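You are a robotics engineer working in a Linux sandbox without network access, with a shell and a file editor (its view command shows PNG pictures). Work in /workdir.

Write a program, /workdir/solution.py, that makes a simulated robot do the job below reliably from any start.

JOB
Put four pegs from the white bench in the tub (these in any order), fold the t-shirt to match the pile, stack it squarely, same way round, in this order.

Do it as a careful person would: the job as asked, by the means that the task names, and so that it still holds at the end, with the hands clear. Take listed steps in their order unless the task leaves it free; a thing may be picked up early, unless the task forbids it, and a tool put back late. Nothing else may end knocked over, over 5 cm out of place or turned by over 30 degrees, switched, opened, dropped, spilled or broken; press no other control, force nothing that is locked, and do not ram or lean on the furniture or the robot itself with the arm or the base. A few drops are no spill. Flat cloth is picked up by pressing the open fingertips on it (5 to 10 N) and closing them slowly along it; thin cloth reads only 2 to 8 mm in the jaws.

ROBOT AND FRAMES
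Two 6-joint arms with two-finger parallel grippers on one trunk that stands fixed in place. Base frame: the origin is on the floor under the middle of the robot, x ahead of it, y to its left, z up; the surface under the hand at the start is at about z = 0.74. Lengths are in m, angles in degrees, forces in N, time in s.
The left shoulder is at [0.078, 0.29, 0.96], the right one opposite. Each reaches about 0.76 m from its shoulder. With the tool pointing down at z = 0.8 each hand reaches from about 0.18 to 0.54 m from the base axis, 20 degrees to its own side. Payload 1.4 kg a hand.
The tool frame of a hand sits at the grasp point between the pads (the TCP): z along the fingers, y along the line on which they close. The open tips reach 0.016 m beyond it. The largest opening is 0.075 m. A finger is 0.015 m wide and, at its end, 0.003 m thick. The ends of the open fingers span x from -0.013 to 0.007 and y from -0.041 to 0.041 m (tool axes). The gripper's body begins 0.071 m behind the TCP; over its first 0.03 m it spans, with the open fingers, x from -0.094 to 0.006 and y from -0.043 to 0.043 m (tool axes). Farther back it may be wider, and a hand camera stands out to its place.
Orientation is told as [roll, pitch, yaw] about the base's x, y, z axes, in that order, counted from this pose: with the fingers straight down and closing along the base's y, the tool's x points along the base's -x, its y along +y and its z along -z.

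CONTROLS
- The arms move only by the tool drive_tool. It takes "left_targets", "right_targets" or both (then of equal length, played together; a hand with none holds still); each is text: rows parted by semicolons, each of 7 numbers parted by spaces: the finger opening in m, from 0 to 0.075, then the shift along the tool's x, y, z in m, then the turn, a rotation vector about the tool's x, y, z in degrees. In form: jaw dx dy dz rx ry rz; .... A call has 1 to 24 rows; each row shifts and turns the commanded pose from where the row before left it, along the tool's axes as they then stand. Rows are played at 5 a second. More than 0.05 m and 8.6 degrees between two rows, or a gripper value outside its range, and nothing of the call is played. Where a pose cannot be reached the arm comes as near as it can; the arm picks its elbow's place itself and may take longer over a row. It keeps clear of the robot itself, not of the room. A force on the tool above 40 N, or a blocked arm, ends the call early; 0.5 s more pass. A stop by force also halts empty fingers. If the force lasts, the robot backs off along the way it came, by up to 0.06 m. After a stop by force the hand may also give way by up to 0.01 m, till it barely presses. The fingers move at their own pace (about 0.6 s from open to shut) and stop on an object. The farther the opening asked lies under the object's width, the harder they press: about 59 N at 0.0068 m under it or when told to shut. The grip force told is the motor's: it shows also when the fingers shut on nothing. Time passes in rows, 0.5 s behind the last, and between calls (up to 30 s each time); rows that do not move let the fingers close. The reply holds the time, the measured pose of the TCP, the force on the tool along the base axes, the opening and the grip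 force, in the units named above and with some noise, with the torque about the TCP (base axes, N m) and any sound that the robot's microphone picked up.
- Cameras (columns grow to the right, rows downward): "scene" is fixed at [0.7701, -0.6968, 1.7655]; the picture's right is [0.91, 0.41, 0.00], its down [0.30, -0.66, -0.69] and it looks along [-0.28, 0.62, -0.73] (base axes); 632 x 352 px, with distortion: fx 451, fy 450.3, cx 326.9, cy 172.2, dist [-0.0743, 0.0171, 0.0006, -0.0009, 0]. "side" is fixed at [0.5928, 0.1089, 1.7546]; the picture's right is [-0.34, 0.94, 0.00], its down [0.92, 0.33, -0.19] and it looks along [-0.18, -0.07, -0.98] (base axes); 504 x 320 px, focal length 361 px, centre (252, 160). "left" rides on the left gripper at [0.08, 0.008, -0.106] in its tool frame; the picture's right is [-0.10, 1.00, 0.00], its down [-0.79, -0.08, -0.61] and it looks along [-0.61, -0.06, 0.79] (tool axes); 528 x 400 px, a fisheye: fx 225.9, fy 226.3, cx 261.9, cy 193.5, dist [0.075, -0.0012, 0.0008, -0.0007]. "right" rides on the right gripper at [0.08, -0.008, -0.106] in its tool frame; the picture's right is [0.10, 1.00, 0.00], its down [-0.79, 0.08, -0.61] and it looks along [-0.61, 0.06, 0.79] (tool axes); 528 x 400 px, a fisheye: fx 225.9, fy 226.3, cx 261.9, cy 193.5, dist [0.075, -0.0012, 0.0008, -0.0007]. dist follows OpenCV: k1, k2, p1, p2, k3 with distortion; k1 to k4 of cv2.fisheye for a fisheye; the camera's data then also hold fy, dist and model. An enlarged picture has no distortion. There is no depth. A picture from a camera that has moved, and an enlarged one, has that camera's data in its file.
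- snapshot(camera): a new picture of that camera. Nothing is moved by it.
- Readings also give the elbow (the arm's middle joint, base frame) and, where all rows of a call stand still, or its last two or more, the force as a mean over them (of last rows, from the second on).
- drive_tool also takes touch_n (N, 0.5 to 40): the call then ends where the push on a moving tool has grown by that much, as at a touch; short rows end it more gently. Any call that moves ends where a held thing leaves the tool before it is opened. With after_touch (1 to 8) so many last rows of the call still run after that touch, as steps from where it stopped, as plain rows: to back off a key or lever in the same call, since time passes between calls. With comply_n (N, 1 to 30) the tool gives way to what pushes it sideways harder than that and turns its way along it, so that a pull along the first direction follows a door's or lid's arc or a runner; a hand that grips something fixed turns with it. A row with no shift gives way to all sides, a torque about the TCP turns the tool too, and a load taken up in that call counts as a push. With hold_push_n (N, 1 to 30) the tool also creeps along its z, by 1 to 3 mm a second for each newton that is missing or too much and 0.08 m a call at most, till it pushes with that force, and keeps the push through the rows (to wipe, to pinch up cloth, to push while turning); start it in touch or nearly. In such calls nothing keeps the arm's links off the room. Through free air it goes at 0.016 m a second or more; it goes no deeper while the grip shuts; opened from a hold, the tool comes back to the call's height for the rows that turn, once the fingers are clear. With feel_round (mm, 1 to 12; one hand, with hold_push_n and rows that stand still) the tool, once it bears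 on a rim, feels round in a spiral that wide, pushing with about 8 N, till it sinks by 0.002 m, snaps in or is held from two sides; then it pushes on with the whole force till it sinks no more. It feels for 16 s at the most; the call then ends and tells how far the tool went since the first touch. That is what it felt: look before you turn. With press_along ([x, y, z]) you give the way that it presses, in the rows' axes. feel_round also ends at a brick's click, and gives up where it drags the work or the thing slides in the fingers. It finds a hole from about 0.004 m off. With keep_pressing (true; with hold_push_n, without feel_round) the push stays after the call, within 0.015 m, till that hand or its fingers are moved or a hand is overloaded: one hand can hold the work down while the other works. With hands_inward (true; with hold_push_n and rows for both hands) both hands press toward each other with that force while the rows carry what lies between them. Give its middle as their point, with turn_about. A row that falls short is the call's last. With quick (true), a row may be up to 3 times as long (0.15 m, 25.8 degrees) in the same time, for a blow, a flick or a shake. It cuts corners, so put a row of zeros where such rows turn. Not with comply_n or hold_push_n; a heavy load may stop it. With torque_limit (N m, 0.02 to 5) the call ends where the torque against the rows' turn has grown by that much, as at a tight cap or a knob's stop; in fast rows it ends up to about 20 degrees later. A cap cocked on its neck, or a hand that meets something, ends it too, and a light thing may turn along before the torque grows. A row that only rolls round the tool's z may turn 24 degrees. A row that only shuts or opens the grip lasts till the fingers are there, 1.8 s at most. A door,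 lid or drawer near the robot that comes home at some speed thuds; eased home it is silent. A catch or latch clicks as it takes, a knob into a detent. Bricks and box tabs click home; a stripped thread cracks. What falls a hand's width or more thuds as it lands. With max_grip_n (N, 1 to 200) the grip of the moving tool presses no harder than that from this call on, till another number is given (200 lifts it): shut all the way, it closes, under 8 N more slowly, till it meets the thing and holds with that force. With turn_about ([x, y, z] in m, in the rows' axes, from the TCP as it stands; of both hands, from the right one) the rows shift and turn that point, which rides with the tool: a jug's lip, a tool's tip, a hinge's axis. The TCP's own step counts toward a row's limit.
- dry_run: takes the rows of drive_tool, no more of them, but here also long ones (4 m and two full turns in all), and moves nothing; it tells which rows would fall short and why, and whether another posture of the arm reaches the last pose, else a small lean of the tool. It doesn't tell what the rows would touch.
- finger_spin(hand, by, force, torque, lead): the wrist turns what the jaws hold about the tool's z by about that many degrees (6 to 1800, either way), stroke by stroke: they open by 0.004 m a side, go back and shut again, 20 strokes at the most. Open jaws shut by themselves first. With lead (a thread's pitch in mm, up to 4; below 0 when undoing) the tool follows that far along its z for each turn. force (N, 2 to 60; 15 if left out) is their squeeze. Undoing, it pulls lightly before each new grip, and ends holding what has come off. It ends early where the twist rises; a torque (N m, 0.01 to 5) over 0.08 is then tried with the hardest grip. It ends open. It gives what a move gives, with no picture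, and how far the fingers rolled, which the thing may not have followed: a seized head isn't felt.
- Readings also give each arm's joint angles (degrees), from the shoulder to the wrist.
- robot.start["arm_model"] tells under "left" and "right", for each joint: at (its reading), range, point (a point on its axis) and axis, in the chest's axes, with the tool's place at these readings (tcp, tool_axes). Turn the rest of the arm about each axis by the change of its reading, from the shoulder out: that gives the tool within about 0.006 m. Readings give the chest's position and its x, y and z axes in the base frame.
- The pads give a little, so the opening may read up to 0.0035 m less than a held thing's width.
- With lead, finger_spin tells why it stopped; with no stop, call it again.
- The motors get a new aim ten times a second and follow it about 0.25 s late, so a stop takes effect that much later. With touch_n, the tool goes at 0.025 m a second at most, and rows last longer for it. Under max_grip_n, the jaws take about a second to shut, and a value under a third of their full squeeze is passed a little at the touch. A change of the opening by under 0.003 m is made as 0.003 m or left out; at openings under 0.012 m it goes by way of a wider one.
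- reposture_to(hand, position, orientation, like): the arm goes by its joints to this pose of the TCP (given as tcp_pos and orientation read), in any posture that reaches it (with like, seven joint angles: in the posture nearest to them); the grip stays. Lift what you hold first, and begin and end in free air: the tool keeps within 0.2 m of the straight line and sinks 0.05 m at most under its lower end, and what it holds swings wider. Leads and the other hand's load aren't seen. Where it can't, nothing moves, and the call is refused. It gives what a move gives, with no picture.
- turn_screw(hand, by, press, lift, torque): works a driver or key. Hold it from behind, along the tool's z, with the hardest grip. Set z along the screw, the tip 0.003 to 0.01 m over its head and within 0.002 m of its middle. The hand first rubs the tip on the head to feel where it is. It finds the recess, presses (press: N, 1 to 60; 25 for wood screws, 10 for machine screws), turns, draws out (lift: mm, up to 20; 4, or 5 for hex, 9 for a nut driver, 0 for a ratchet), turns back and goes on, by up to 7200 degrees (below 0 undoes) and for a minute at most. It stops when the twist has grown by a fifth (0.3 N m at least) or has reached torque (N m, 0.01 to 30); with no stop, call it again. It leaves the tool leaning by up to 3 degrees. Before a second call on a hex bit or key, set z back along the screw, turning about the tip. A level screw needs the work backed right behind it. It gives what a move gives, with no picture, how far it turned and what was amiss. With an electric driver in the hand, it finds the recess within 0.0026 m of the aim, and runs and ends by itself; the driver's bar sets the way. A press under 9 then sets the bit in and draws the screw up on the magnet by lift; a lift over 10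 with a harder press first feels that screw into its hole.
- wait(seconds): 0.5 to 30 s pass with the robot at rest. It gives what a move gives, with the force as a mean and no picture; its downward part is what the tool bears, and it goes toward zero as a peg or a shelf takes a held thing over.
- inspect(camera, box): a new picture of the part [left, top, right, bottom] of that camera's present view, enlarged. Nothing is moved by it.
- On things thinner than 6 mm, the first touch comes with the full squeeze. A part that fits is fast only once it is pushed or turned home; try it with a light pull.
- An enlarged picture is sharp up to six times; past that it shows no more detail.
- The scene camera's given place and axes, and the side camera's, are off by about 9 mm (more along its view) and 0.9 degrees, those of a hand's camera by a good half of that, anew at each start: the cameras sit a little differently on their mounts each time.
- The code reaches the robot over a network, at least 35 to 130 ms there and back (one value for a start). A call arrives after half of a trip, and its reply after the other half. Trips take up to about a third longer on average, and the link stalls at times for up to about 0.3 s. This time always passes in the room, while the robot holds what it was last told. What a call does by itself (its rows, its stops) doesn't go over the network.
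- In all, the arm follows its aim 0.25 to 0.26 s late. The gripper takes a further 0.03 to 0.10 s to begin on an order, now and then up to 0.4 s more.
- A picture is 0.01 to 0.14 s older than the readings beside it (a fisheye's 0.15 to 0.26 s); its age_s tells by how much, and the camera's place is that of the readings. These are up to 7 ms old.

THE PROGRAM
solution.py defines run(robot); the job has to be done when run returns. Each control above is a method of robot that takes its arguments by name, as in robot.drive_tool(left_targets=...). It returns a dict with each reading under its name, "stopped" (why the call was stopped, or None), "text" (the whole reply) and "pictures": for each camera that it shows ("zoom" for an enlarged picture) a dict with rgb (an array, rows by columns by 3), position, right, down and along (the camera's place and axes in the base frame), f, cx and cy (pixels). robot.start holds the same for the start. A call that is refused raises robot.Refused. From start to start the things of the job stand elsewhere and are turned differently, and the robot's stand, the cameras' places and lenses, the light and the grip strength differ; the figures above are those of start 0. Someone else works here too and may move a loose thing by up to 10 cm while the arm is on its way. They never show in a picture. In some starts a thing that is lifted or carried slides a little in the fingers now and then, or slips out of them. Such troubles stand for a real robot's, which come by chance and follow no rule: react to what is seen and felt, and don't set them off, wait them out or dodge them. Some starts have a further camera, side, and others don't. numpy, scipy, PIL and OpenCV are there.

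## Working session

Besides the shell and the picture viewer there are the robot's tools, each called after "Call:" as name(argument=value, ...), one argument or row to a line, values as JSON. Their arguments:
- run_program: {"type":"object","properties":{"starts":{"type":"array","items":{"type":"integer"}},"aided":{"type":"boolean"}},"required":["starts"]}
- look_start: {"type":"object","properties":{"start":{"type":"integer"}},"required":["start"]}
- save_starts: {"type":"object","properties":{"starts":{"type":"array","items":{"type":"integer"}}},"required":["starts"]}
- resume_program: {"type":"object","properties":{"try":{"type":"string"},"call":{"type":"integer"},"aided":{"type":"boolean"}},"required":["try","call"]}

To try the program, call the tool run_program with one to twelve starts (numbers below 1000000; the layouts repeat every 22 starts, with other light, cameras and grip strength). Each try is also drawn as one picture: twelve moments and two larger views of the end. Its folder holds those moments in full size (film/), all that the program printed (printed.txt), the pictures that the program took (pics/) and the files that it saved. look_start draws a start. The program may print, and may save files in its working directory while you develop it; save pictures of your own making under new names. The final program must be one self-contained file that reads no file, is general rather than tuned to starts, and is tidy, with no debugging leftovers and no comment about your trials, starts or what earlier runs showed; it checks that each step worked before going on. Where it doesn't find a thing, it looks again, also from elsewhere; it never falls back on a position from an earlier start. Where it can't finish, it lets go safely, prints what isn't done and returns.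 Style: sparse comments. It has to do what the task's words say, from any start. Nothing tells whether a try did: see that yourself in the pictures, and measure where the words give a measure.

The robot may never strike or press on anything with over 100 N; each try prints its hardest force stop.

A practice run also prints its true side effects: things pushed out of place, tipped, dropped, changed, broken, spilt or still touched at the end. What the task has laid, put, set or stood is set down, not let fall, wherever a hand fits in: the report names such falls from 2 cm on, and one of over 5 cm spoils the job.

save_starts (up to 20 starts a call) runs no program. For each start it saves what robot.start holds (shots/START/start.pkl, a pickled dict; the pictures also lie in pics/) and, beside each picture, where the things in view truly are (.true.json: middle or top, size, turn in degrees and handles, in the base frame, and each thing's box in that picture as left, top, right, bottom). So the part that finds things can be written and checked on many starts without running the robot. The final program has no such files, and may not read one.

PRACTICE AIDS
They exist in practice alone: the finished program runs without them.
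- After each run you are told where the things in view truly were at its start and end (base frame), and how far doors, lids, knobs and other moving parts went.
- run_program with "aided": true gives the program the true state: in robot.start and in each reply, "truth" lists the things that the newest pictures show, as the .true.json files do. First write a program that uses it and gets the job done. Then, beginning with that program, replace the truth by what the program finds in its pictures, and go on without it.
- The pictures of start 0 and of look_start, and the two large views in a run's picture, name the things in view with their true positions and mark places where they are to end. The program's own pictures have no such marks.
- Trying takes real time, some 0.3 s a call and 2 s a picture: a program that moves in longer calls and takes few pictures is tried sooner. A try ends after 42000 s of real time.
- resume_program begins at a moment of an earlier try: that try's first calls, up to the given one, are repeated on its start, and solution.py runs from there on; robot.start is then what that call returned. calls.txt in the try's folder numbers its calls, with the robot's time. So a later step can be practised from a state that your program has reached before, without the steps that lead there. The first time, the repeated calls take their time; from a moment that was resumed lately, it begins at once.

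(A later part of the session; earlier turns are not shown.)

```bash
cd /workdir; cat src/a_kin.py src/c_body.py
```

```text
import contextlib
import itertools
from collections import Counter, namedtuple

import cv2
import numpy as np
from scipy import ndimage, optimize
from scipy.spatial import cKDTree
from scipy.spatial.transform import Rotation

HANDS = ("left", "right")
SIGN = {"left": 1.0, "right": -1.0}
OTHER = {"left": "right", "right": "left"}
UP = np.array([0.0, 0.0, 1.0])
DOWNWARD = np.diag([-1.0, 1.0, -1.0])
BENCH = 0.74
OPEN = 0.075
TIP = 0.016
JOINTS = [0, 1, 3, 4, 5, 6]
STRAIGHT = 12.0
STIFFNESS = np.array([75.0, 75, 75, 14, 14, 14])
HAND_BALLS = np.array([[-0.044, 0, -0.168, 0.036], [-0.048, 0, -0.11, 0.043],
                       [0.038, 0, -0.11, 0.012], [0.092, 0, -0.118, 0.02]])
FINGER_BALLS = np.array([[-0.078, 0.013, -0.063, 0.021], [-0.014, 0.013, -0.064, 0.021],
                         [-0.009, 0.005, -0.026, 0.014], [-0.003, 0.001, 0.005, 0.011]])


class Failure(Exception):
    """A step could not be done."""


# ---------------------------------------------------------------- geometry

def unit(v):
    v = np.asarray(v, float)
    return v / (np.linalg.norm(v, axis=-1, keepdims=True) + 1e-12)


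def norm(v):
    return np.linalg.norm(v, axis=-1)


def wrap(angle, period=360.0):
    return (angle + period / 2) % period - period / 2


def heading(v):
    v = np.asarray(v, float)
    return np.degrees(np.arctan2(v[..., 1], v[..., 0]))


def way(angle):
    return np.stack([np.cos(np.radians(angle)), np.sin(np.radians(angle))], -1)


def at(xy, z):
    xy = np.asarray(xy, float)
    return np.stack(np.broadcast_arrays(xy[..., 0], xy[..., 1], z), -1)


def turn(vector):
    vector = np.array(vector, float)
    return Rotation.from_rotvec(vector.reshape(-1, 3), degrees=True).as_matrix().reshape(vector.shape + (3,))


def turn_of(matrix):
    return Rotation.from_matrix(matrix).as_rotvec(degrees=True)


def apply(matrix, vector):
    return (matrix @ vector[..., None])[..., 0]


def facing(yaw, lean=0.0, toward=None):
    """Tool axes: fingers down, turned by yaw, then with the tips leant toward a heading."""
    yaw, lean, toward = np.broadcast_arrays(yaw, lean, yaw if toward is None else toward)
    return turn(at(way(toward - 90), 0) * lean[..., None]) @ turn(UP * yaw[..., None]) @ DOWNWARD


class Frame:
    """A place and a heading on the bench; its own axes run ahead and to the left."""

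    def __init__(self, origin, yaw):
        self.origin, self.yaw = np.array(origin[:2], float), float(wrap(yaw))
        self.axes = way([self.yaw, self.yaw + 90])

    def world(self, points):
        return np.asarray(points, float) @ self.axes + self.origin

    def local(self, points):
        return (np.asarray(points, float)[..., :2] - self.origin) @ self.axes.T


class Arm:
    """Kinematics of one arm, from the robot's arm model; all of it works on stacks of poses."""

    def __init__(self, hand, model, chest):
        self.hand = hand
        self.q0 = np.array(model["at"], float)[JOINTS]
        self.range = np.array(model["range"], float)[JOINTS]
        self.point = np.array(model["point"], float)[JOINTS] + chest
        self.axis = unit(np.array(model["axis"], float)[JOINTS])
        self.tcp0 = np.array(model["tcp"], float) + chest
        self.axes0 = Rotation.from_matrix(np.array(model["tool_axes"], float).T).as_matrix()
        p, a = self.point, self.axis
        along = np.linalg.lstsq(np.c_[a[4], -a[5]], p[5] - p[4], rcond=None)[0][0]
        wrist = p[4] = p[4] + along * a[4]
        self.base = p[0][:2]
        self.offset = self.axes0.T @ (self.tcp0 - wrist)
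        self.shoulder = np.array([norm(p[1][:2] - self.base), p[1][2]])
        self.links = [norm(p[2] - p[1]), norm(p[3] - p[2]), norm(wrist - p[3])]
        across = np.cross(UP, at(unit(wrist[:2] - self.base), 0))
        self.sense = np.sign([a[0][2], 1, 1, 1, a[4] @ np.cross(wrist - p[3], across), a[5] @ self.axes0[:, 2]])
        upper, fore, _ = self.links
        self.longest = np.sqrt(upper ** 2 + fore ** 2 + 2 * upper * fore * np.cos(np.radians(STRAIGHT)))
        self.zero = self.bias = np.zeros(6)
        self.zero = self.q0 - self.solve(self.tcp0, self.axes0)[0]
        knee = p[2] + 0.035 * unit(p[3] - p[2]) + 0.04 * np.cross(unit(p[3] - p[2]), across)
        self.flesh = {1: np.c_[np.linspace(p[1], p[2], 5)[1:], [0.048, 0.048, 0.048, 0.058]],
                      2: np.c_[np.linspace(knee, p[3], 6), [0.084, 0.055, 0.044, 0.042, 0.046, 0.051]],
                      3: np.c_[[wrist + 0.068 * a[4] * self.sense[4]], [0.044]]}

    def chain(self, q):
        """The rotation and shift that each joint's link has made since the start."""
        rot, shift = np.eye(3), np.zeros(3)
        steps = turn(self.axis * (np.asarray(q) + self.bias - self.q0)[..., None])
        for point, step in zip(self.point, np.moveaxis(steps, -3, 0)):
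            rot, shift = rot @ step, apply(rot, point - step @ point) + shift
            yield rot, shift

    def forward(self, q):
        rot, shift = list(self.chain(q))[-1]
        return rot @ self.tcp0 + shift, rot @ self.axes0

    def balls(self, q, jaw=OPEN):
        """Balls (x, y, z, radius) that cover the arm; the last four are the fingers' ends."""
        links = list(self.chain(q))
        finger = FINGER_BALLS + [0, jaw / 2, 0, 0]
        hand = np.vstack([HAND_BALLS, np.stack([finger, finger * [1, -1, 1, 1]], 1).reshape(-1, 4)])
        parts = {**self.flesh, 5: np.c_[self.tcp0 + hand[:, :3] @ self.axes0.T, hand[:, 3]]}
        centres = np.concatenate([part[:, :3] @ np.swapaxes(links[i][0], -1, -2) + links[i][1][..., None, :]
                                  for i, part in parts.items()], -2)
        radii = np.concatenate([part[:, 3:] for part in parts.values()])
        return np.concatenate([centres, radii + 0 * centres[..., :1]], -1)

    def solve(self, pos, axes):
        """Joint readings for a pose, and the room (degrees) that each joint has left."""
        wrist = pos - axes @ self.offset
        flat = wrist[..., :2] - self.base
        radius = norm(flat) + 1e-9
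        c, s = flat[..., 0] / radius, flat[..., 1] / radius
        x, z = ((c * v[..., 0] + s * v[..., 1], c * v[..., 1] - s * v[..., 0], v[..., 2])
                for v in (axes[..., 0], axes[..., 2]))
        pitch, side = np.arctan2(z[0], -z[2]), np.arcsin(np.clip(z[1], -1, 1))
        cp, sp = np.sin(pitch), np.cos(pitch)
        roll = np.arctan2(x[0] * z[1] * cp + x[1] * (z[2] * sp - z[0] * cp) - x[2] * z[1] * sp,
                          x[0] * sp + x[2] * cp)
        upper, fore, last = self.links
        r, h = radius - last * cp - self.shoulder[0], wrist[..., 2] + last * sp - self.shoulder[1]
        cos_bend = (r * r + h * h - upper ** 2 - fore ** 2) / (2 * upper * fore)
        bend = np.arccos(np.clip(cos_bend, -1, np.cos(np.radians(STRAIGHT - 2))))
        first = -np.arctan2(h, r) - np.arctan2(fore * np.sin(bend), upper + fore * np.cos(bend))
        raw = np.degrees(np.stack([np.arctan2(s, c), first, bend, np.pi / 2 - pitch - first - bend, side, roll], -1))
        middle = self.range.mean(1)
        q = middle + wrap(self.zero + self.sense * raw - self.bias - middle)
        room = np.minimum(q - self.range[:, 0], self.range[:, 1] - q)
        room[..., 2] = np.minimum(2 + 500 * (self.longest - np.hypot(r, h)), self.range[2, 1] - q[..., 2])
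        return q, room

    def outreach(self, q):
        """How far the wrist is ahead of the axis of the first joint."""
        pitches = np.cumsum(np.radians(q + self.bias - self.zero)[..., 1:4], -1)
        return self.shoulder[0] + np.cos(pitches) @ self.links

    def pressing(self, q):
        """By how much the joints' aims must lead them for the fingertips to press down with one newton."""
        pos, axes = self.forward(q)
        levers = [np.cross(rot @ axis, pos + TIP * axes[:, 2] - rot @ point - shift)[2]
                  for axis, point, (rot, shift) in zip(self.axis, self.point, self.chain(q))]
        return np.degrees(-np.array(levers) / STIFFNESS)

    def bearing(self, xy):
        return heading(np.asarray(xy)[..., :2] - self.base)
# ---------------------------------------------------------------- motion

# How firmly a hand's yaw, lean and sideways tilt are held to the wish, per degree.
LOOSE = (0.004, 0.008, 0.008)
LEVEL = (0.03, 0.02, 0.6)
SQUARE = (0.1, 0.02, 0.3)
SUPPLE = (0.04, 0.025, 0.025)
STIFF = (0.2, 0.1, 0.1)
RIGID = (0.6, 0.6, 0.6)
PARK = np.array([26.0, -32, 66, 83, 70, 83])
TRUNK_HALF = np.array([0.125, 0.38])
TRUNK_TOP = 0.884
TRUNK_MARGIN = np.repeat([0.016, 0.032, 0.045, 0.032], [11, 3, 1, 8])

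# A place for the fingertips, with the yaw and slant wished there and the tie to the station before.
Station = namedtuple("Station", "tip yaw firm tie slant", defaults=(LOOSE, SUPPLE, (0, 0)))
Plan = namedtuple("Plan", "cost poses")
Row = namedtuple("Row", "pos axes jaw press", defaults=(0,))


def tool_axes(angles):
    yaw, lean, tilt = np.moveaxis(np.asarray(angles, float), -1, 0)
    return turn(UP * yaw[..., None]) @ turn(np.stack([tilt, -lean, 0 * yaw], -1)) @ DOWNWARD


def tip_of(pose):
    return pose[0] + TIP * pose[1][:, 2]


def yaw_of(pose):
    return heading(pose[1][:, 1]) - 90


def apart(a, b):
    """For each ball of a, its gap to the nearest ball of b."""
    p, q = a[..., :3], np.swapaxes(b[..., :3], -1, -2)
    squares = (p * p).sum(-1)[..., None] + (q * q).sum(-2)[..., None, :] - 2 * p @ q
    return (np.sqrt(np.maximum(squares, 0)) - b[..., None, :, 3]).min(-1) - a[..., 3]


def strain_of(slack, softness):
    """Grows smoothly as a limit is neared."""
    excess = (2 - slack) / softness
    return 0.6 * (np.log1p(np.exp(np.clip(excess, -12, 12))) + np.maximum(excess - 12, 0))


class Room:
    """What the arms have to keep clear of: the bench, the wall on the left, and upright boxes."""

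    def __init__(self):
        self.wall = 0.47
        self.boxes = {"trunk": (Frame((0, 0), 0), TRUNK_HALF, TRUNK_TOP - 0.046, TRUNK_TOP),
                      "post": (Frame((0, 0), 0), (0.04, 0.04), 0.9, 2.0)}

    def clearance(self, balls, caution):
        x, y, z, radius = np.moveaxis(balls, -1, 0)
        pressed_in = np.maximum(BENCH - (z - radius)[..., -2:].min(-1, keepdims=True), 0)
        gap = np.minimum(z + pressed_in - BENCH, self.wall - y)
        for name, (frame, half, low, high) in self.boxes.items():
            (c, s), dx, dy = frame.axes[0], x - frame.origin[0], y - frame.origin[1]
            off = np.array([abs(c * dx + s * dy) - half[0], abs(c * dy - s * dx) - half[1],
                            np.maximum(low - z, z - high)])
            margin = TRUNK_MARGIN + caution if name == "trunk" else 0
            gap = np.minimum(gap, np.sqrt((np.maximum(off, 0) ** 2).sum(0)) + np.minimum(off.max(0), 0) - margin)
        return gap - radius


class Body:
    """The two arms: where they truly are, and how they can get to other places."""

    def __init__(self, robot):
        self.robot = robot
        self.now = robot.start
        self.room = Room()
        chest = np.array(self.now["chest position"], float)
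        self.arm, self.model = ({h: Arm(h, self.now["arm_model"][h], chest) for h in HANDS} for _ in range(2))
        self.order = {h: self.reading(h) for h in HANDS}
        self.row = {h: Row(*self.pose(h), OPEN) for h in HANDS}
        self.aim = {h: self.joints(h) for h in HANDS}
        self.picked_at = dict(self.row)
        self.unsure, self.caution, self.urge = set(), 0.0, 0.0

    def reading(self, hand):
        angles = self.now[hand + "_orientation"]
        return (np.array(self.now[hand + "_tcp_pos"], float),
                Rotation.from_euler("xyz", angles, degrees=True).as_matrix() @ DOWNWARD)

    def joints(self, hand):
        return self.model[hand].solve(*self.reading(hand))[0]

    def pose(self, hand):
        return self.arm[hand].forward(self.joints(hand))

    def tip(self, hand):
        return tip_of(self.pose(hand))

    def width(self, hand):
        return self.now[hand + "_gripper_width"]

    def force(self, hand):
        return np.array(self.now[hand + "_contact_force"], float)

    def call(self, control, **arguments):
        try:
            self.now = {**self.now, **getattr(self.robot, control)(**arguments)}
        except self.robot.Refused as refusal:
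            raise Failure("the robot refused a call (%s)" % refusal) from refusal

    def gaps(self, joints, jaws):
        """For each arm named, the room that its balls leave to the other arm and to the things around."""
        balls = {h: self.arm[h].balls(joints[h] if h in joints else PARK, jaws[h]) for h in HANDS}
        return {h: (apart(balls[h], balls[OTHER[h]]), self.room.clearance(balls[h], self.caution)) for h in joints}

    def slack(self, hands, tips, angles, jaw):
        """How far these poses are from every limit; one unit is a degree or 2 mm."""
        axes = tool_axes(angles)
        solved = {h: self.arm[h].solve(tips[:, i] - TIP * axes[..., i, :, 2], axes[..., i, :, :])
                  for i, h in enumerate(hands)}
        parts = [room - 3 for _, room in solved.values()]
        for other, around in self.gaps({h: q for h, (q, _) in solved.items()}, dict.fromkeys(HANDS, jaw)).values():
            parts += [(other[..., :-4] - 0.016 - self.caution) * 500, (around[..., :-4] - 0.005) * 500]
        return np.concatenate(parts, -1)

    def first_guesses(self, hand, stations, flips):
        """Wished and trial angles of one hand, for each way round that it may be turned."""
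        arm, tips = self.arm[hand], np.array([s.tip for s in stations])
        out, leans = arm.bearing(tips), np.arange(5.0, 110, 5)[:, None]
        for flip in flips:
            yaw = np.array([s.yaw for s in stations], float)
            off = wrap((yaw - out).mean() + flip)
            yaw += off - (yaw - out).mean()
            if abs(off) < 125 or len(flips) == 1:
                start = out + np.clip(yaw - out, -100, 100)
                trial = np.dstack([start + 0 * leans, leans[..., None] * way(out - start)])
                axes = tool_axes(trial)
                room = arm.solve(tips - TIP * axes[..., 2], axes)[1].min(-1)
                slants = [Frame((0, 0), angle).local(s.slant) for angle, s in zip(yaw, stations)]
                yield np.c_[yaw, slants], trial[np.minimum(room, 7).argmax(0), np.arange(len(yaw))]

    def plan(self, paths, jaw=0.05, flips=(0, 180)):
        """Poses through the stations of each hand, the other being parked; None if there are none."""
        hands = list(paths)
        tips, firm, tie = (np.stack([[s[k] for s in paths[h]] for h in hands], 1).astype(float) for k in (0, 2, 3))
        if max(norm(tips[:, i, :2] - self.arm[h].base).max() for i, h in enumerate(hands)) > 0.76:
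            return None
        guesses = list(itertools.product(*(self.first_guesses(h, paths[h], flips) for h in hands)))
        count, size = len(tips), 3 * len(hands)
        wish, x = np.array(guesses).transpose(2, 0, 3, 1, 4).reshape(2, -1, count * size)
        steps = tie.reshape(-1, 1)[size:] * (np.eye(count * size)[size:] - np.eye(count * size)[:-size])
        spring = np.diag(firm.ravel() ** 2) + steps.T @ steps
        nudges = np.vstack([np.zeros(size), 0.1 * np.eye(size)]).reshape(-1, 1, 1, len(hands), 3)
        best, lowest = None, np.full(len(x), np.inf)
        for stride in np.geomspace(22, 1.5, 20):
            slack = self.slack(hands, tips, x.reshape(-1, count, len(hands), 3) + nudges, jaw)
            strain = strain_of(slack, max(stride / 4, 1))
            pull = (x - wish) @ spring
            cost = (pull * (x - wish)).sum(1) + (strain_of(slack[0], 1) ** 2).sum((1, 2))
            for k in np.flatnonzero(slack[0].min((1, 2)) > -0.5):
                if best is None or cost[k] < best[0]:
                    best = cost[k], x[k].copy()
            slope = (strain[1:] - strain[0]).transpose(1, 2, 0, 3) / 0.1
            matrix = np.tile(spring + 2e-4 * np.eye(count * size), (len(x), 1, 1))
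            for k in range(count):
                part = slice(k * size, (k + 1) * size)
                matrix[:, part, part] += slope[:, k] @ np.swapaxes(slope[:, k], 1, 2)
            step = np.linalg.solve(matrix, (pull + apply(slope, strain[0]).reshape(len(x), -1))[..., None])[..., 0]
            x = x - step * np.minimum(1, stride / (abs(step).max(1, keepdims=True) + 1e-9))
            lowest = np.minimum(lowest, cost)
            going = (abs(step).max(1) > 0.7) & ((stride > 10) | (lowest < 3 * (best[0] if best else 100) + 5))
            x, wish, lowest = x[going], wish[going], lowest[going]
            if not len(x):
                break
        if best is None or best[0] > 150:
            return None
        axes = tool_axes(best[1].reshape(count, -1, 3))
        return Plan(best[0], {h: list(zip(tips[:, i] - TIP * axes[:, i, :, 2], axes[:, i]))
                              for i, h in enumerate(hands)})

    def drive(self, rows, **options):
        """One call with rows for one hand or both; tells whether all of them ran."""
        order, last, aim = dict(self.order), dict(self.row), dict(self.aim)
        for hand, path in rows.items():
            arm, text = self.arm[hand], []
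            aims = arm.solve(np.array([row.pos for row in path]), np.array([row.axes for row in path]))[0]
            aims = np.clip(aims, arm.range[:, 0] + 1, arm.range[:, 1] - 1)
            leads = [row.press * arm.pressing(q) if row.press else 0 * q for row, q in zip(path, aims)]
            for pos, axes, row in zip(*self.model[hand].forward(aims + leads), path):
                last_pos, last_axes = order[hand]
                shift, spin = last_axes.T @ (pos - last_pos), turn_of(last_axes.T @ axes)
                if norm(shift) > 0.0499 or norm(spin) > 8.55:
                    options["quick"] = True
                if last[hand].jaw and not row.jaw:
                    self.picked_at[hand] = row
                order[hand], last[hand] = (pos, axes), row
                text.append(" ".join("%.5f" % v for v in (row.jaw, *shift, *spin)))
            aim[hand] = aims[-1]
            _S[hand] = aims  #DEV
            options[hand + "_targets"] = "; ".join(text)
        self.call("drive_tool", **options)
        self.order, self.row, self.aim = order, last, aim
        short = "out of reach" in self.now["text"]
        if short:
            self.unsure |= set(rows)
        if "would meet" in self.now["text"] or "near the" in (self.now["stopped"] or ""):
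            self.caution = min(self.caution + 0.003, 0.009)
        if self.now["stopped"] or short:
            log("cut", [(h, self.joints(h), self.arm[h].bias, len(_S[h]), _S[h].round(1).tolist()) for h in rows])  #DEV
            for hand in rows:
                self.stand(hand, self.reading(hand))
            return False
        return True

    def stand(self, hand, pose):
        self.order[hand], self.aim[hand] = pose, self.model[hand].solve(*pose)[0]
        shut = self.now[hand + "_grasp_force"] > 10 and self.width(hand) < 0.025
        self.row[hand] = self.row[hand]._replace(jaw=0 if shut else np.clip(self.width(hand), 0.004, OPEN), press=0)

    def let_go(self):
        """Sets down whatever the hands hold, opens them and draws them clear."""
        holding = [h for h in HANDS if not self.row[h].jaw and self.width(h) > 0.0008]
        if any(self.pose(h)[0][2] > self.picked_at[h].pos[2] + 0.095 for h in holding):
            middle = len(holding) > 1 and self.plan({h: [Station([0.4, 0.11 * SIGN[h], BENCH + 0.05], 0)] for h in HANDS})
            back = Plan(0, {h: [(self.picked_at[h].pos + 0.05 * UP, self.picked_at[h].axes)] for h in holding})
            with contextlib.suppress(Failure):
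                Move(self).begin(middle or back).attempt()
        move = Move(self).press(holding, 0)
        move.follow({h: [(at(move.last(h).pos, self.picked_at[h].pos[2] + 0.004), move.last(h).axes)] for h in holding}) \
            .attempt(touch_n=12)
        low = [h for h in HANDS if self.tip(h)[2] < BENCH + 0.12 or not self.row[h].jaw]
        move = Move(self).press(low, 0).grip(low, 0.03).pause(2)
        move.follow({h: [(pos + [np.clip(0.4 - pos[0], -0.02, 0.03), 0, 0.08], axes)]
                     for h in low for pos, axes, _, _ in [move.last(h)]}, 0.2).attempt(max_grip_n=200)

    def park(self):
        """Takes both hands up and back, where they hide nothing and see the whole bench."""
        for _ in range(3):
            with contextlib.suppress(Failure):
                if Move(self).park().attempt():
                    break
        else:
            self.unsure = set(HANDS)
        for hand in sorted(self.unsure):
            pos, axes = self.model[hand].forward(PARK)
            angles = Rotation.from_matrix(axes @ DOWNWARD).as_euler("xyz", degrees=True)
            with contextlib.suppress(Failure):
                self.call("reposture_to", hand=hand, position=pos.tolist(), orientation=angles.tolist(),
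                          like=np.insert(PARK, 2, 0).tolist())
                self.stand(hand, self.reading(hand) if self.now["stopped"] else (pos, axes))
                self.unsure.remove(hand)


class Move:
    """Collects the rows of a movement of one hand or both, and plays them."""

    def __init__(self, body):
        self.body = body
        self.rows = {h: [Row(*body.arm[h].forward(body.aim[h]), *body.row[h][2:])] for h in HANDS}
        self.moving = set()

    def last(self, hand):
        return self.rows[hand][-1]

    def add(self, rows):
        self.moving |= set(rows)
        count = max(map(len, rows.values()), default=0)
        for hand in HANDS:
            self.rows[hand] += rows.get(hand, [self.last(hand)] * count)
        return self

    def follow(self, paths, speed=0.25, jaw=None):
        """Straight lines through the poses of each hand, kept in step; the fingers go to an opening meanwhile."""
        if not paths:
            return self
        first = {h: self.last(h) for h in paths}
        pos, axes = ({h: np.array([p[k] for p in [first[h], *path]]) for h, path in paths.items()} for k in (0, 1))
        spins = {h: turn_of(np.swapaxes(a[:-1], 1, 2) @ a[1:]) for h, a in axes.items()}
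        opening = {h: 0 if jaw is None else jaw - first[h].jaw for h in paths}
        effort = np.max([np.maximum(np.maximum(norm(np.diff(pos[h], axis=0)), abs(opening[h]) / 2) * 5 / speed,
                                    norm(spins[h]) / min(8 + 40 * speed, 24)) for h in paths], 0)
        done = np.r_[0, np.cumsum(effort + 1e-9)]
        shares = np.linspace(0, 1, max(int(done[-1] + 0.97), 1) + 1)[1:]
        marks = np.interp(shares * done[-1], done, np.arange(len(done)))
        legs = np.minimum(marks.astype(int), len(effort) - 1)
        return self.add({h: [Row(pos[h][k] + part * (pos[h][k + 1] - pos[h][k]), axes[h][k] @ turn(part * spins[h][k]),
                                 first[h].jaw + share * opening[h], first[h].press)
                             for k, part, share in zip(legs, marks - legs, shares)] for h in paths})

    def take(self, plan, first, last=None, speed=0.25, jaw=None):
        """Follows a plan from one of its stations to another."""
        last = first if last is None else last
        return self.follow({h: p[first:last + 1 or None] for h, p in plan.poses.items()}, speed, jaw)

    def grip(self, hands, jaw, rows=1):
        """Works the fingers over so many rows; the slight jiggle keeps these rows short."""
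        shares = np.linspace(0, 1, rows + 1)[1:]
        return self.add({h: [Row(pos + UP * 2e-4 * (k % 2 - 0.5), axes, was + (jaw - was) * share, press)
                             for k, share in enumerate(shares)] for h in hands for pos, axes, was, press in [self.last(h)]})

    def press(self, hands, force, rows=1):
        """Changes the force with which the fingertips bear on what is under them."""
        return self.add({h: [self.last(h)._replace(press=press) for press in np.linspace(self.last(h).press, force, rows + 1)[1:]]
                         for h in hands})

    def pause(self, rows):
        return self.add({h: [self.last(h)] * rows for h in self.moving})

    def swing(self, goals, jaws=()):
        """Takes the hands by their joints to these joint angles, bending round what is in the way."""
        body, share = self.body, np.linspace(0, 1, 21)[:, None]
        first = {h: body.arm[h].solve(*self.last(h)[:2])[0] for h in HANDS}
        jaws = {h: jaws[h] if h in jaws else self.last(h).jaw for h in HANDS}
        goals = {h: q for h, q in goals.items() if abs(q - first[h]).max() > 0.3 or jaws[h] != self.last(h).jaw}
        if not goals:
            return self
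        dice, best = np.random.default_rng(0), (-np.inf, None)
        for sizes in (np.zeros(5), np.linspace(4, 20, 25), np.linspace(15, 45, 50)):
            ways, stagger = dict(first), np.resize([0, 0.25, -0.25, 0.5, -0.5], (len(sizes), 1, 1)) * (len(goals) - 1)
            for h, goal in goals.items():
                done = np.clip((share - np.maximum(SIGN[h] * stagger, 0)) / (1 - abs(stagger)), 0, 1)
                bulge = dice.normal([-0.2, -0.5, 0, -0.2, 0, 0], [0.6, 0.4, 0.6, 0.6, 0.4, 0.4], (len(sizes), 1, 6))
                ways[h] = first[h] + (goal - first[h]) * done + bulge * sizes[:, None, None] * np.sin(np.pi * done)
                ways[h] = np.clip(ways[h], body.arm[h].range[:, 0] + [1, 1, 8, 1, 1, 1], body.arm[h].range[:, 1] - 1)
            gaps = body.gaps(ways, jaws)
            ahead = [body.arm[h].outreach(ways[h])[..., None] - 0.03 for h in goals]
            gaps = np.concatenate([gap for h in goals for gap in gaps[h]] + ahead, -1)
            grown = 0.1 * np.maximum(share - abs(stagger), 0)
            need = np.minimum(np.minimum(gaps[:, :1] + grown, gaps[:, -1:] + grown[:, ::-1]), 0.035)
            spare = np.minimum((gaps - need).min((1, 2)) + 0.012, 0)
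            if spare.max() > best[0]:
                best = spare.max(), {h: ways[h][spare.argmax()] for h in goals}
            if best[0] >= 0:
                break
        if sizes[0] > 10: log("swing", best[0])  #DEV
        if best[0] < -0.02:
            raise Failure("there is no clear way for the arm")
        effort = 1e-9
        for h, q in best[1].items():
            pos, axes = body.arm[h].forward(q)
            spins = turn_of(np.swapaxes(axes[:-1], 1, 2) @ axes[1:])
            off_trunk = norm(np.maximum(abs(pos[1:]) - [*TRUNK_HALF, TRUNK_TOP], 0))
            stride = np.interp(off_trunk - 5 * body.caution, [0.1, 0.2], [0.04, 0.12])
            effort = np.maximum(effort, np.max([norm(np.diff(pos, axis=0)) / stride, norm(spins) / 22,
                                                abs(np.diff(q, axis=0)).max(1) / 20], 0))
        done = np.r_[0, np.cumsum(effort)]
        pace = np.r_[0.6, np.ones(max(int(np.ceil(done[-1] - 1.5)), 0)), 0.65, 0.25]
        marks = np.cumsum(pace) * done[-1] / pace.sum()
        return self.add({h: [Row(*pose, jaws[h]) for pose in zip(*body.arm[h].forward(
            np.array([np.interp(marks, done, column) for column in q.T]).T))] for h, q in best[1].items()})

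    def begin(self, plan, jaw=None, station=0):
        """Swings to a station of a plan, and parks the hand that has no part in it."""
        return self.swing({h: self.body.arm[h].solve(*plan.poses[h][station])[0] if h in plan.poses else PARK
                           for h in HANDS}, {h: jaw for h in plan.poses if jaw is not None})

    def park(self):
        return self.swing(dict.fromkeys(HANDS, PARK), {h: 0.015 for h in HANDS if self.last(h).jaw}).pause(1)

    def attempt(self, **options):
        count = len(self.rows["left"]) - 1
        return not count or all(self.body.drive({h: [self.rows[h][k] for k in part] for h in self.moving}, **options)
                                for part in np.array_split(np.arange(1, count + 1), -(-count // 24)))

    def play(self, **options):
        if not self.attempt(**options):
            raise Failure("a movement was stopped (%s)" % (self.body.now["stopped"] or "out of reach"))
```

```bash
cd /workdir; cat src/f_pegs.py src/h_hold.py src/g_shape.py
```

```text
# ---------------------------------------------------------------- pegs and tub

TUB_SIDING = np.array([0.48, 0.38])


def cheapest(plans):
    return min(filter(None, plans), key=lambda plan: plan.cost, default=None)


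def priced(plan, extra, limit=np.inf):
    return plan._replace(cost=plan.cost + extra) if plan and plan.cost < limit else None


class Pegs:
    """Puts pegs in the tub, and shifts the tub when it is too far off or in the way."""

    def __init__(self, bench):
        self.bench, self.body = bench, bench.body
        self.stored = self.turns = 0
        self.tub_home = self.tub_yaw = None
        self.doubted = False

    def mind_heap(self):
        if self.bench.shirt is not None:
            box, size = box_of(self.bench.grid.xy[self.bench.shirt])
            self.body.room.boxes["shirt"] = box, np.maximum(size / 2 - 0.035, 0.01), BENCH, BENCH + 0.065

    def transfer(self, hand, peg, spot=None):
        """The best plan for picking a peg up and setting it down level, in the tub or else on a spot of the bench."""
        out, plans = self.body.arm[hand].bearing, []
        if spot is None:
            (place, height), grips, limit = self.next_berth(), [0], 4
        else:
            place, height = Frame(spot, peg.yaw + out(spot) - out(peg.origin)), BENCH + 0.006
            grips, limit = [0, -0.015, 0.015, -0.027, 0.027], 25
        for grip, flip in itertools.product(grips, (0, 180)):
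            here, there = peg.world([grip, 0]), Frame(place.origin, place.yaw + flip).world([grip, 0])
            twist = wrap(place.yaw + flip - peg.yaw - out(there) + out(here))
            yaw = peg.yaw + out(there) - out(here) + twist
            away = np.array([max(TRUNK_HALF[0] + 0.115 - here[0], 0), 0])
            path = [Station(at(here + away, BENCH + 0.1), peg.yaw),
                    Station(at(here + away / 8, BENCH + 0.03), peg.yaw, LOOSE, STIFF),
                    Station(at(here, BENCH + 0.004), peg.yaw, (0.14, 0.02, 0.17), RIGID),
                    Station(at(there, BENCH + 0.14), yaw, LOOSE, (0, 0.2, 0.2)),
                    Station(at(there, BENCH + 0.07), yaw, LOOSE, RIGID), Station(at(there, height), yaw, SUPPLE, RIGID)]
            if abs(twist) < 125:
                plans.append(priced(self.body.plan({hand: path}, 0.045), 200 * abs(grip), limit))
        return cheapest(plans)

    def next_berth(self):
        """The pegs lie along the tub, two on its floor and the further ones on these."""
        tub, upper = self.bench.tub, self.stored > 1
        return Frame(tub.origin + 0.015 * (-1) ** self.stored * way(wrap(tub.yaw - 20, 180) + 110), tub.yaw), \
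            BENCH + (0.027 if upper else 0.014)

    def relay(self):
        """A spot for a peg that cannot go into the tub at one go."""
        return self.bench.free_spot((0.45, 0.12), 0.085, self.bench.pegs)

    def store_one(self):
        bench, arms = self.bench, self.body.arm
        self.mind_heap()
        if norm(bench.tub.origin - arms["left"].base) > 0.545:
            return self.set_tub_aside()
        self.turns += 1
        peg = bench.pegs[self.turns % len(bench.pegs)]
        hands = sorted(HANDS, key=lambda h: abs(norm(peg.origin - arms[h].base) - 0.35))
        for spot, hand in itertools.product((None, self.relay()), hands):
            if self.transfer(hand, peg, spot):
                return self.move_peg(hand, peg, spot)
        return self.hook(hands[0], peg)

    def sight_peg(self, hand, peg):
        """The peg as the hand above it sees it; a sighting off its known place has to be confirmed."""
        bench, last = self.bench, peg
        for _ in range(3):
            seen = [mark.frame for mark in bench.eyes.look(hand).marks(["peg"])]
            seen = [f for f in seen if norm(f.origin - peg.origin) < 0.12 and norm(f.origin - bench.tub.origin) > 0.06
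                    and all(norm(f.origin - other.origin) > 0.02 for other in bench.pegs if other is not peg)]
            log("peg", hand, peg.origin, [f.origin - peg.origin for f in seen])  #DEV
            before, last = last, min(seen, key=lambda f: norm(f.origin - peg.origin), default=peg)
            if norm(last.origin - before.origin) < 0.008:
                break
            self.body.call("wait", seconds=0.5)
        return last

    def move_peg(self, hand, peg, spot):
        body, plan = self.body, self.transfer(hand, peg, spot)
        Move(body).begin(plan, 0.045).pause(4).play(max_grip_n=200)
        peg = self.sight_peg(hand, peg)
        spot = spot if self.transfer(hand, peg, spot) else self.relay()
        plan = self.transfer(hand, peg, spot)
        if not plan:
            return self.hook(hand, peg)
        Move(body).begin(plan).take(plan, 1, speed=0.17).take(plan, 2, speed=0.05).pause(2).grip([hand], 0, 4).play()
        log("gripped", plan.cost, body.tip(hand), body.width(hand), body.force(hand))  #DEV
        if not 0.008 < body.width(hand) < 0.03:
            raise Failure("the fingers missed the peg")
        Move(body).take(plan, 0).begin(plan, station=3).pause(3).play()
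        if spot is None and self.bench.tub_has_moved(hand):
            self.bench.survey()
            if not (self.bench.tub and (plan := self.transfer(hand, peg))):
                raise Failure("the tub has moved out of reach")
            Move(body).begin(plan, station=3).pause(2).play()
        lowered = Move(body).take(plan, 4, speed=0.15).take(plan, 5, speed=0.06).attempt()
        log("lowered", body.tip(hand), body.tip(hand) - tip_of(plan.poses[hand][5]), body.width(hand), body.force(hand))  #DEV
        if not lowered or body.width(hand) < 0.006 or body.pose(hand)[0][2] > plan.poses[hand][5][0][2] + 0.013:
            Move(body).take(plan, 4, speed=0.12).take(plan, 3).play()
            raise Failure("the peg did not get down to its place")
        Move(body).grip([hand], body.width(hand) + 0.012).pause(2).take(plan, 4, speed=0.12).take(plan, 3).play()
        self.stored += spot is None

    def hook(self, hand, peg):
        """Sets the shut fingertips behind a peg that is too far off or too near the trunk to grip, and draws it away."""
        arm = self.body.arm[hand]
        far_off = norm(peg.origin - arm.base) > 0.45
        out, firm, spins = (arm.bearing(peg.origin), SUPPLE, (-25, 0, 25)) if far_off else (180, LOOSE, (-90, 90))
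        along, across = peg.axes * np.where(peg.axes @ way(out) < 0, -1, 1)[:, None]
        pull = -unit(across + 1.5 * way(out))
        steps = ((0.03, 0.07), (0.003, 0.03), (0, 0.001), (0.085, 0.001), (0.075, 0.08))
        for back, beyond in ((0.004, 0.028), (0.014, 0.024), (0.024, 0.022), (0.03, 0.016)):
            spot = peg.origin - back * along + beyond * across
            paths = ([Station(at(spot + far * pull, BENCH + up), out + spin, firm, STIFF) for far, up in steps] for spin in spins)
            plan = cheapest(priced(self.body.plan({hand: path}, 0.004), 0, 45) for path in paths)
            if plan:
                log("hook", peg.origin, back, plan.cost, plan.poses[hand][2][1][2])  #DEV
                return Move(self.body).begin(plan, 0.004).take(plan, 1, speed=0.12).take(plan, 2, speed=0.04).pause(1) \
                    .take(plan, 3, speed=0.05).pause(1).take(plan, 4).play()
        raise Failure("a peg is out of reach")

    def tub_in_the_way(self):
        return self.bench.tub.world(corners_of(TUB_HALF - 0.008))[:, 1].min() < 0.315

    def set_tub_aside(self):
        self.mind_heap()
        self.body.room.boxes.pop("tub", None)
        spot = self.bench.free_spot(TUB_SIDING, 0.12 if self.bench.pegs else 0.085, self.bench.pegs, (1, 3))
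        halfway = self.bench.free_spot((0.5, 0.2), 0.12, self.bench.pegs)
        yaws = [yaw for yaw in range(0, 360, 90) if abs(wrap(yaw - (self.tub_home or self.bench.tub).yaw)) < 92]
        self.move_tub([Frame(spot, yaw) for yaw in yaws if yaw % 180 == 0], [Frame(spot, yaw) for yaw in yaws if yaw % 180],
                      [Frame(halfway, yaw) for yaw in yaws])

    def tub_is_home(self):
        tub, home = self.bench.tub, self.tub_home
        return not home or tub and norm(tub.origin - home.origin) < 0.034 and abs(wrap(tub.yaw - home.yaw, 90)) < 20

    def return_tub(self):
        home = self.tub_home
        inward, turned = unit(self.body.arm["left"].base - home.origin), wrap(self.tub_yaw - home.yaw)
        self.move_tub([home], [Frame(home.origin + 0.015 * inward, home.yaw + spin) for spin in (0, -10, 10)],
                      *([Frame(home.origin + 0.15 * inward, home.yaw + spin)] for spin in (0, turned / 2)))

    def tub_routes(self, tub, goals):
        """Plans, each with its goal, for carrying the tub by one of its walls."""
        lift = 0.03 if self.bench.pegs else 0.013
        for goal, side, along in itertools.product(goals, range(4), (0, -0.022, 0.022)):
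            wall = Frame((0, 0), 90 * side).world([TUB_HALF[side % 2] - 0.003, along])
            spin, yaw = wrap(goal.yaw - tub.yaw), tub.yaw + 90 * side + 90
            path = []
            for share, up in ((0, 0.09), (0, 0.036), (0, 0), (0, lift), (0.5, lift), (1, lift), (1, -0.002), (1, 0.08)):
                frame = Frame(tub.origin + share * (goal.origin - tub.origin), tub.yaw + share * spin)
                path.append(Station(at(frame.world(wall), TUB_RIM - 0.021 + up), yaw + share * spin,
                                    LOOSE if up else (0.4, 0.04, 0.6), RIGID if 1 < len(path) < 7 else STIFF))
            plan = abs(spin) < 100 and priced(self.body.plan({"left": path}, 0.04), 150 * abs(along) + abs(spin) / 30, 40)
            if plan:
                yield plan, goal

    def move_tub(self, *choices):
        """Carries the tub to a goal of the first choice that the arm can serve."""
        body, tub, hand = self.body, self.bench.tub, "left"
        if self.tub_home:
            tub = Frame(tub.origin, self.tub_yaw + wrap(tub.yaw - self.tub_yaw, 90))
        body.room.boxes.pop("tub", None)
        routes = next(filter(None, (list(self.tub_routes(tub, goals)) for goals in choices)), None)
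        body.room.boxes["tub"] = tub, TUB_HALF, BENCH, TUB_RIM
        if not routes:
            raise Failure("the tub cannot be reached")
        plan, goal = min(routes, key=lambda route: route[0].cost)
        log("tub plan", plan.cost, goal.origin, goal.yaw, plan.poses[hand][2][1][:, 2])  #DEV
        Move(body).begin(plan, 0.04).pause(2).play()
        self.doubted = not self.doubted and self.bench.tub_has_moved(hand)
        if self.doubted:
            raise Failure("the tub has moved")
        Move(body).take(plan, 1, speed=0.15).take(plan, 2, speed=0.05).pause(1).grip([hand], 0, 4).pause(2).play(max_grip_n=30)
        log("tub gripped", body.tip(hand), body.width(hand), body.force(hand))  #DEV
        if body.width(hand) < 0.001:
            raise Failure("the fingers missed the tub's wall")
        self.tub_home, self.tub_yaw = self.tub_home or tub, tub.yaw + wrap(goal.yaw - tub.yaw) / 2
        Move(body).take(plan, 3, speed=0.06).take(plan, 4, 5, speed=0.13).pause(1).take(plan, 6, speed=0.04).pause(1).play()
        self.tub_yaw = goal.yaw
        Move(body).grip([hand], 0.025).pause(2).take(plan, 7, speed=0.12).play(max_grip_n=200)
# ---------------------------------------------------------------- holding cloth

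ARM_LENGTH = 0.732
PINCH_JAW = 0.042
PINCH_DEPTH = 0.002
PINCH_PRESS = 5.0
ONE_LAYER = 0.001
TWO_LAYERS = 0.002


class Miss(Failure):
    """A step failed before it had changed anything."""


def swivel(places):
    """How far the line between two hands is turned from straight across."""
    return wrap(heading(places[0] - places[1]) - 90) if len(places) > 1 else 0.0


def abreast(xy, z, span, turned=0.0):
    """Places for the two hands on either side of a point."""
    return at(np.asarray(xy) + np.outer([0.5, -0.5], span * way(90 + turned)), np.asarray(z, float))


def outstretched(body, y, z):
    """The farthest places ahead at which the two hands can hold cloth."""
    bases, (offset, height) = np.array([body.arm[h].base for h in HANDS]), body.arm["left"].shoulder
    radius = offset + np.sqrt(ARM_LENGTH ** 2 - (z - height) ** 2)
    return at(np.c_[bases[:, 0] + np.sqrt(radius ** 2 - (y - bases[:, 1]) ** 2), y], z)


def arc(first, last, height, count=6):
    """A course over a bow of this height."""
    angles = np.linspace(0, np.pi, count + 1)[1:]
    return [first + (last - first) * (1 - np.cos(a)) / 2 + np.outer(height, UP) * np.sin(a) for a in angles]


def leaving(course, wipe=0.0):
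    """Adds the way off the cloth; a level stroke first wipes the pinched edge flat."""
    step = at(wipe, 0.004) if np.any(wipe) else UP * 0.05
    return [*course, course[-1] + step, course[-1] + step + UP * 0.08]


class Hold:
    """A pinch on the cloth by one hand or both. Each step of a course has a place for each hand's fingertips."""

    def __init__(self, body, pinches, course, hands=HANDS, turns=0.0, firm=LEVEL, guide=LOOSE, floor=BENCH, jaw=PINCH_JAW):
        points, outward = (np.array(column, float) for column in zip(*pinches))
        self.body, self.hands, self.jaw, self.twist, self.plan = body, hands, jaw, outward - 90 - swivel(points), None
        ahead = [(places, turned, guide, SUPPLE) for places, turned in zip(course, np.broadcast_to(turns, len(course)))]
        for first, flips in ((-1, (0, 180)), (0, (0,))):
            closing = way(self.twist + 90 + swivel(points))
            spots = points + closing * jaw / 2 * np.clip(1.5 * (closing * way(outward)).sum(1, keepdims=True), -1, 1)
            steps = [(at(spots, floor + 0.11), 0, LOOSE, SUPPLE), (at(spots, floor + 0.026), 0, LOOSE, STIFF),
                     (at(spots, floor - PINCH_DEPTH), 0, firm, RIGID), (at(points, floor - PINCH_DEPTH), 0, LOOSE, RIGID)]
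            plan = self.through(steps + ahead[first:], jaw, flips)
            if not plan:
                return
            self.twist = np.array([yaw_of(plan.poses[h][2]) for h in hands]) - swivel(points)
        self.approach, self.plan = (Plan(plan.cost, {h: plan.poses[h][part] for h in hands}) for part in np.s_[:4, 4:])

    def through(self, steps, jaw, flips=(0,)):
        return self.body.plan({h: [Station(places[i], self.twist[i] + swivel(places) + turned, firm, tie)
                                   for places, turned, firm, tie in steps] for i, h in enumerate(self.hands)}, jaw, flips)

    def onward(self, course):
        """A plan for a further course, from where the hands are."""
        present = np.array([yaw_of(self.body.row[h]) for h in self.hands]) - swivel(self.tips())
        self.twist = present + np.clip(wrap(self.twist - present), -25, 25)
        plan = self.through([(places, 0, LOOSE, SUPPLE) for places in course], 0.03)
        if not plan:
            raise Failure("the hands cannot carry the cloth there")
        return plan

    def tips(self):
        return np.array([self.body.tip(h) for h in self.hands])

    def gripping(self, least=ONE_LAYER):
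        return (np.array([self.body.width(h) for h in self.hands]) > least).all()

    def pinch(self, least=ONE_LAYER):
        """Presses the inner finger on the cloth, and sweeps the edge up against it with the outer one."""
        body, plan = self.body, self.approach
        move = Move(body).begin(plan, self.jaw).take(plan, 1, speed=0.25).take(plan, 2, speed=0.07)
        done = move.pause(1).press(self.hands, V.get("press", PINCH_PRESS) + body.urge, 2).take(plan, 3, speed=0.028, jaw=0).attempt()
        log("pinched", self.tips().tolist(), [body.width(h) for h in self.hands], [body.force(h)[2] for h in self.hands])  #DEV
        held("pinch")  #DEV
        if not self.gripping():
            body.urge = min(body.urge + 1.5, 4.5)
        if not (done and self.gripping(least)):
            raise Miss("the fingers did not get hold of the cloth")

    def lift(self):
        return Move(self.body).press(self.hands, 0)

    def release(self, move, plan):
        """Ends a movement by opening the fingers and leaving by the last two stations of its plan."""
        move.pause(1).grip(self.hands, 0.028, 2).pause(1).take(plan, -2, speed=0.14).take(plan, -1, speed=0.3).park().play()


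def easiest(holds):
    holds = [hold for hold in holds if hold.plan]
    log("easiest", [hold.plan.cost for hold in holds])  #DEV
    if not holds:
        raise Failure("the hands cannot reach the cloth there")
    return min(holds, key=lambda hold: hold.plan.cost)
# ---------------------------------------------------------------- the shirt's shape

# Means and spreads: the bends at hem corner, armpit, sleeve tip and neck, two bows and four distances.
SIDE_TRAITS = np.array([[80, -65, 80, 38, 0.005, 0.015, 0.46, 0.12, 0.237, 0.237],
                        [10, 22, 8, 16, 0.009, 0.008, 0.04, 0.02, 0.013, 0.014]])
INSET = 0.024

Pinch = namedtuple("Pinch", "point outward")
Box = namedtuple("Box", "frame half excess fill")
# Which way round the outline it runs, the hem from its corner on, and the shoulder from the neck to the sleeve's tip.
Side = namedtuple("Side", "sense hem shoulder")


def bow(line):
    """How far a line strays from straight."""
    return abs(Frame(line[0], heading(line[-1] - line[0])).local(line)[:, 1]).max()


def point_on(line, distance):
    return np.array([np.interp(distance, 0.01 * np.arange(len(line)), column) for column in line.T])


class Shape:
    """The cloth as seen from above."""

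    def __init__(self, grid, mask):
        self.cells, self.area = grid.xy[mask], mask.sum() * grid.step ** 2
        self.outline = grid.outline(mask)
        self.points = self.outline.points
        bend = ndimage.gaussian_filter1d(self.bend(3), 0.7, mode="wrap")
        self.corners = np.flatnonzero((bend == ndimage.maximum_filter1d(bend, 7, mode="wrap")) & (bend > 24))

    def bend(self, reach):
        """How sharply the outline turns at each point, over so many centimetres either way."""
        points = self.points
        return wrap(heading(np.roll(points, -reach, 0) - points) - heading(points - np.roll(points, reach, 0)))

    def pinch(self, corner, inset):
        outward = heading(corner - self.cells[norm(self.cells - corner) < 0.06].mean(0))
        return Pinch(corner - inset * way(outward), outward)

    def edge_on(self, frame):
        """Where the cloth ends, straight ahead of a frame."""
        along, across = frame.local(self.cells).T
        return frame.world([along[abs(across) < 0.006].max(initial=0), 0])

    def corner_near(self, place):
        corners = self.points[self.corners]
        return corners[np.argmin(norm(corners - place))]

    def edges(self):
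        """Pairs of corners, each with how promising it is: far apart, sharp, and with the cloth to one side."""
        bend = self.bend(5)
        for i, j in itertools.combinations(self.corners, 2):
            pair = self.points[[i, j]]
            split = (Frame(pair[0], heading(pair[1] - pair[0])).local(self.cells[::9])[:, 1] > 0).mean()
            crossing = min(split, 1 - split) * np.clip((self.area - 0.04) / 0.03, 0, 1)
            yield min(norm(pair[0] - pair[1]), 0.38) + np.minimum(bend[[i, j]], 95).sum() / 500 - 0.6 * crossing, pair

    def sides(self):
        """Wherever the outline runs from a hem corner by a side seam, a sleeve and a shoulder to the neck."""
        bends, count = np.array([self.bend(3), self.bend(6)]), len(self.points)
        for corner, sense in itertools.product(self.corners if count > 110 else (), (-1, 1)):
            order = (corner + sense * np.arange(count)) % count
            run, (sharp, wide) = self.points[order], bends[:, order]
            armpit = 17 + wide[17:32].argmin()
            tip = armpit + 6 + wide[armpit + 6:armpit + 19].argmax()
            steps = tip + np.arange(19, 28)
            neck = steps[np.argmax(sharp[steps] - sharp[steps + 4] / 2 - 4 * abs(steps - tip - 24))]
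            traits = [*wide[[0, armpit, tip]], sharp[neck], bow(run[1:armpit - 3]), bow(run[tip:neck]),
                      *norm(run[[0, armpit, tip, armpit]] - run[[neck, tip, neck, neck]])]
            if norm((traits - SIDE_TRAITS[0]) / SIDE_TRAITS[1]) < 3.7:
                yield Side(sense, np.roll(run[::-1], 1, 0)[:15], run[neck:tip - 1:-1])

    def hems(self):
        """Straight edges as long as the hem, with straight sides leaving square from both ends."""
        bend, count = self.bend(9), len(self.points)
        for i, j in itertools.permutations(self.corners, 2):
            run = self.points[(i + np.arange(-11, (j - i) % count + 12)) % count]
            flaws = [(norm(run[11] - run[-12]) - 0.345) / 0.04, bow(run[11:-11]) / 0.025, *(bend[[i, j]] - 87) / 22,
                     bow(run[:11]) / 0.015, bow(run[-11:]) / 0.015]
            if np.abs(flaws).max() < 1:
                yield self.points[[i, j]]

    def sleeves(self):
        """Wherever a cuff and a shoulder meet in a sleeve's tip: how flawed it is, that tip and the shoulders' far end."""
        bend, count = self.bend(5), len(self.points)
        for tip, sense in itertools.product(self.corners if count > 95 else (), (-1, 1)):
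            order = (tip + sense * np.arange(count)) % count
            run, bends = self.points[order], bend[order]
            cuff = bends[-14:-7].argmax() - 14
            flaws = [(bends[0] - 84) / 20, (norm(run[cuff] - run[0]) - 0.098) / 0.028, bow(run[1:15]) / 0.011,
                     min(bends[cuff] - 55, 0) / 40, max(bends[cuff - 10:cuff].min() + 40, 0) / 32]
            others = [k for k in range(32, min(62, count // 2)) if order[k] in self.corners]
            if np.abs(flaws).max() < 1 and others:
                yield norm(flaws), run[[0, max(others, key=lambda k: norm(run[k] - run[0]) - 0.004 * k)]]

    def shoulders_away(self):
        """Whether the cloth is as long as the shirt, and as broad at its far end as the shoulders."""
        x, y = self.cells.T
        return self.area > 0.105 and np.ptp(x) > 0.35 and np.ptp(y[abs(x.max() - 0.06 - x) < 0.006]) > 0.205


def squared(shape, yaw):
    """The rectangle that the cloth's four sides mostly keep to, headed about this way."""
    best = None
    for trial in yaw + np.arange(-40, 40.1, 1):
        local = Frame((0, 0), trial).local(shape.points)
        sides = np.round((heading(shape.outline.normals) - trial) / 90).astype(int) % 4
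        depth = (local * way(90 * sides)).sum(1)
        lines = np.array([np.median(np.r_[depth[sides == k], (local @ way(90 * k)).max()]) for k in range(4)])
        misfit = np.minimum(abs(depth - lines[sides]), 0.02).mean()
        if best is None or misfit < best[0]:
            best = misfit, Frame(Frame((0, 0), trial).world((lines[:2] - lines[2:]) / 2), trial), (lines[:2] + lines[2:]) / 2
    _, frame, half = best
    inside = (abs(frame.local(shape.cells)) < half).all(1).mean()
    return Box(frame, half, (abs(frame.local(shape.points)) - half).max(), shape.area * inside / (4 * half.prod()))
```

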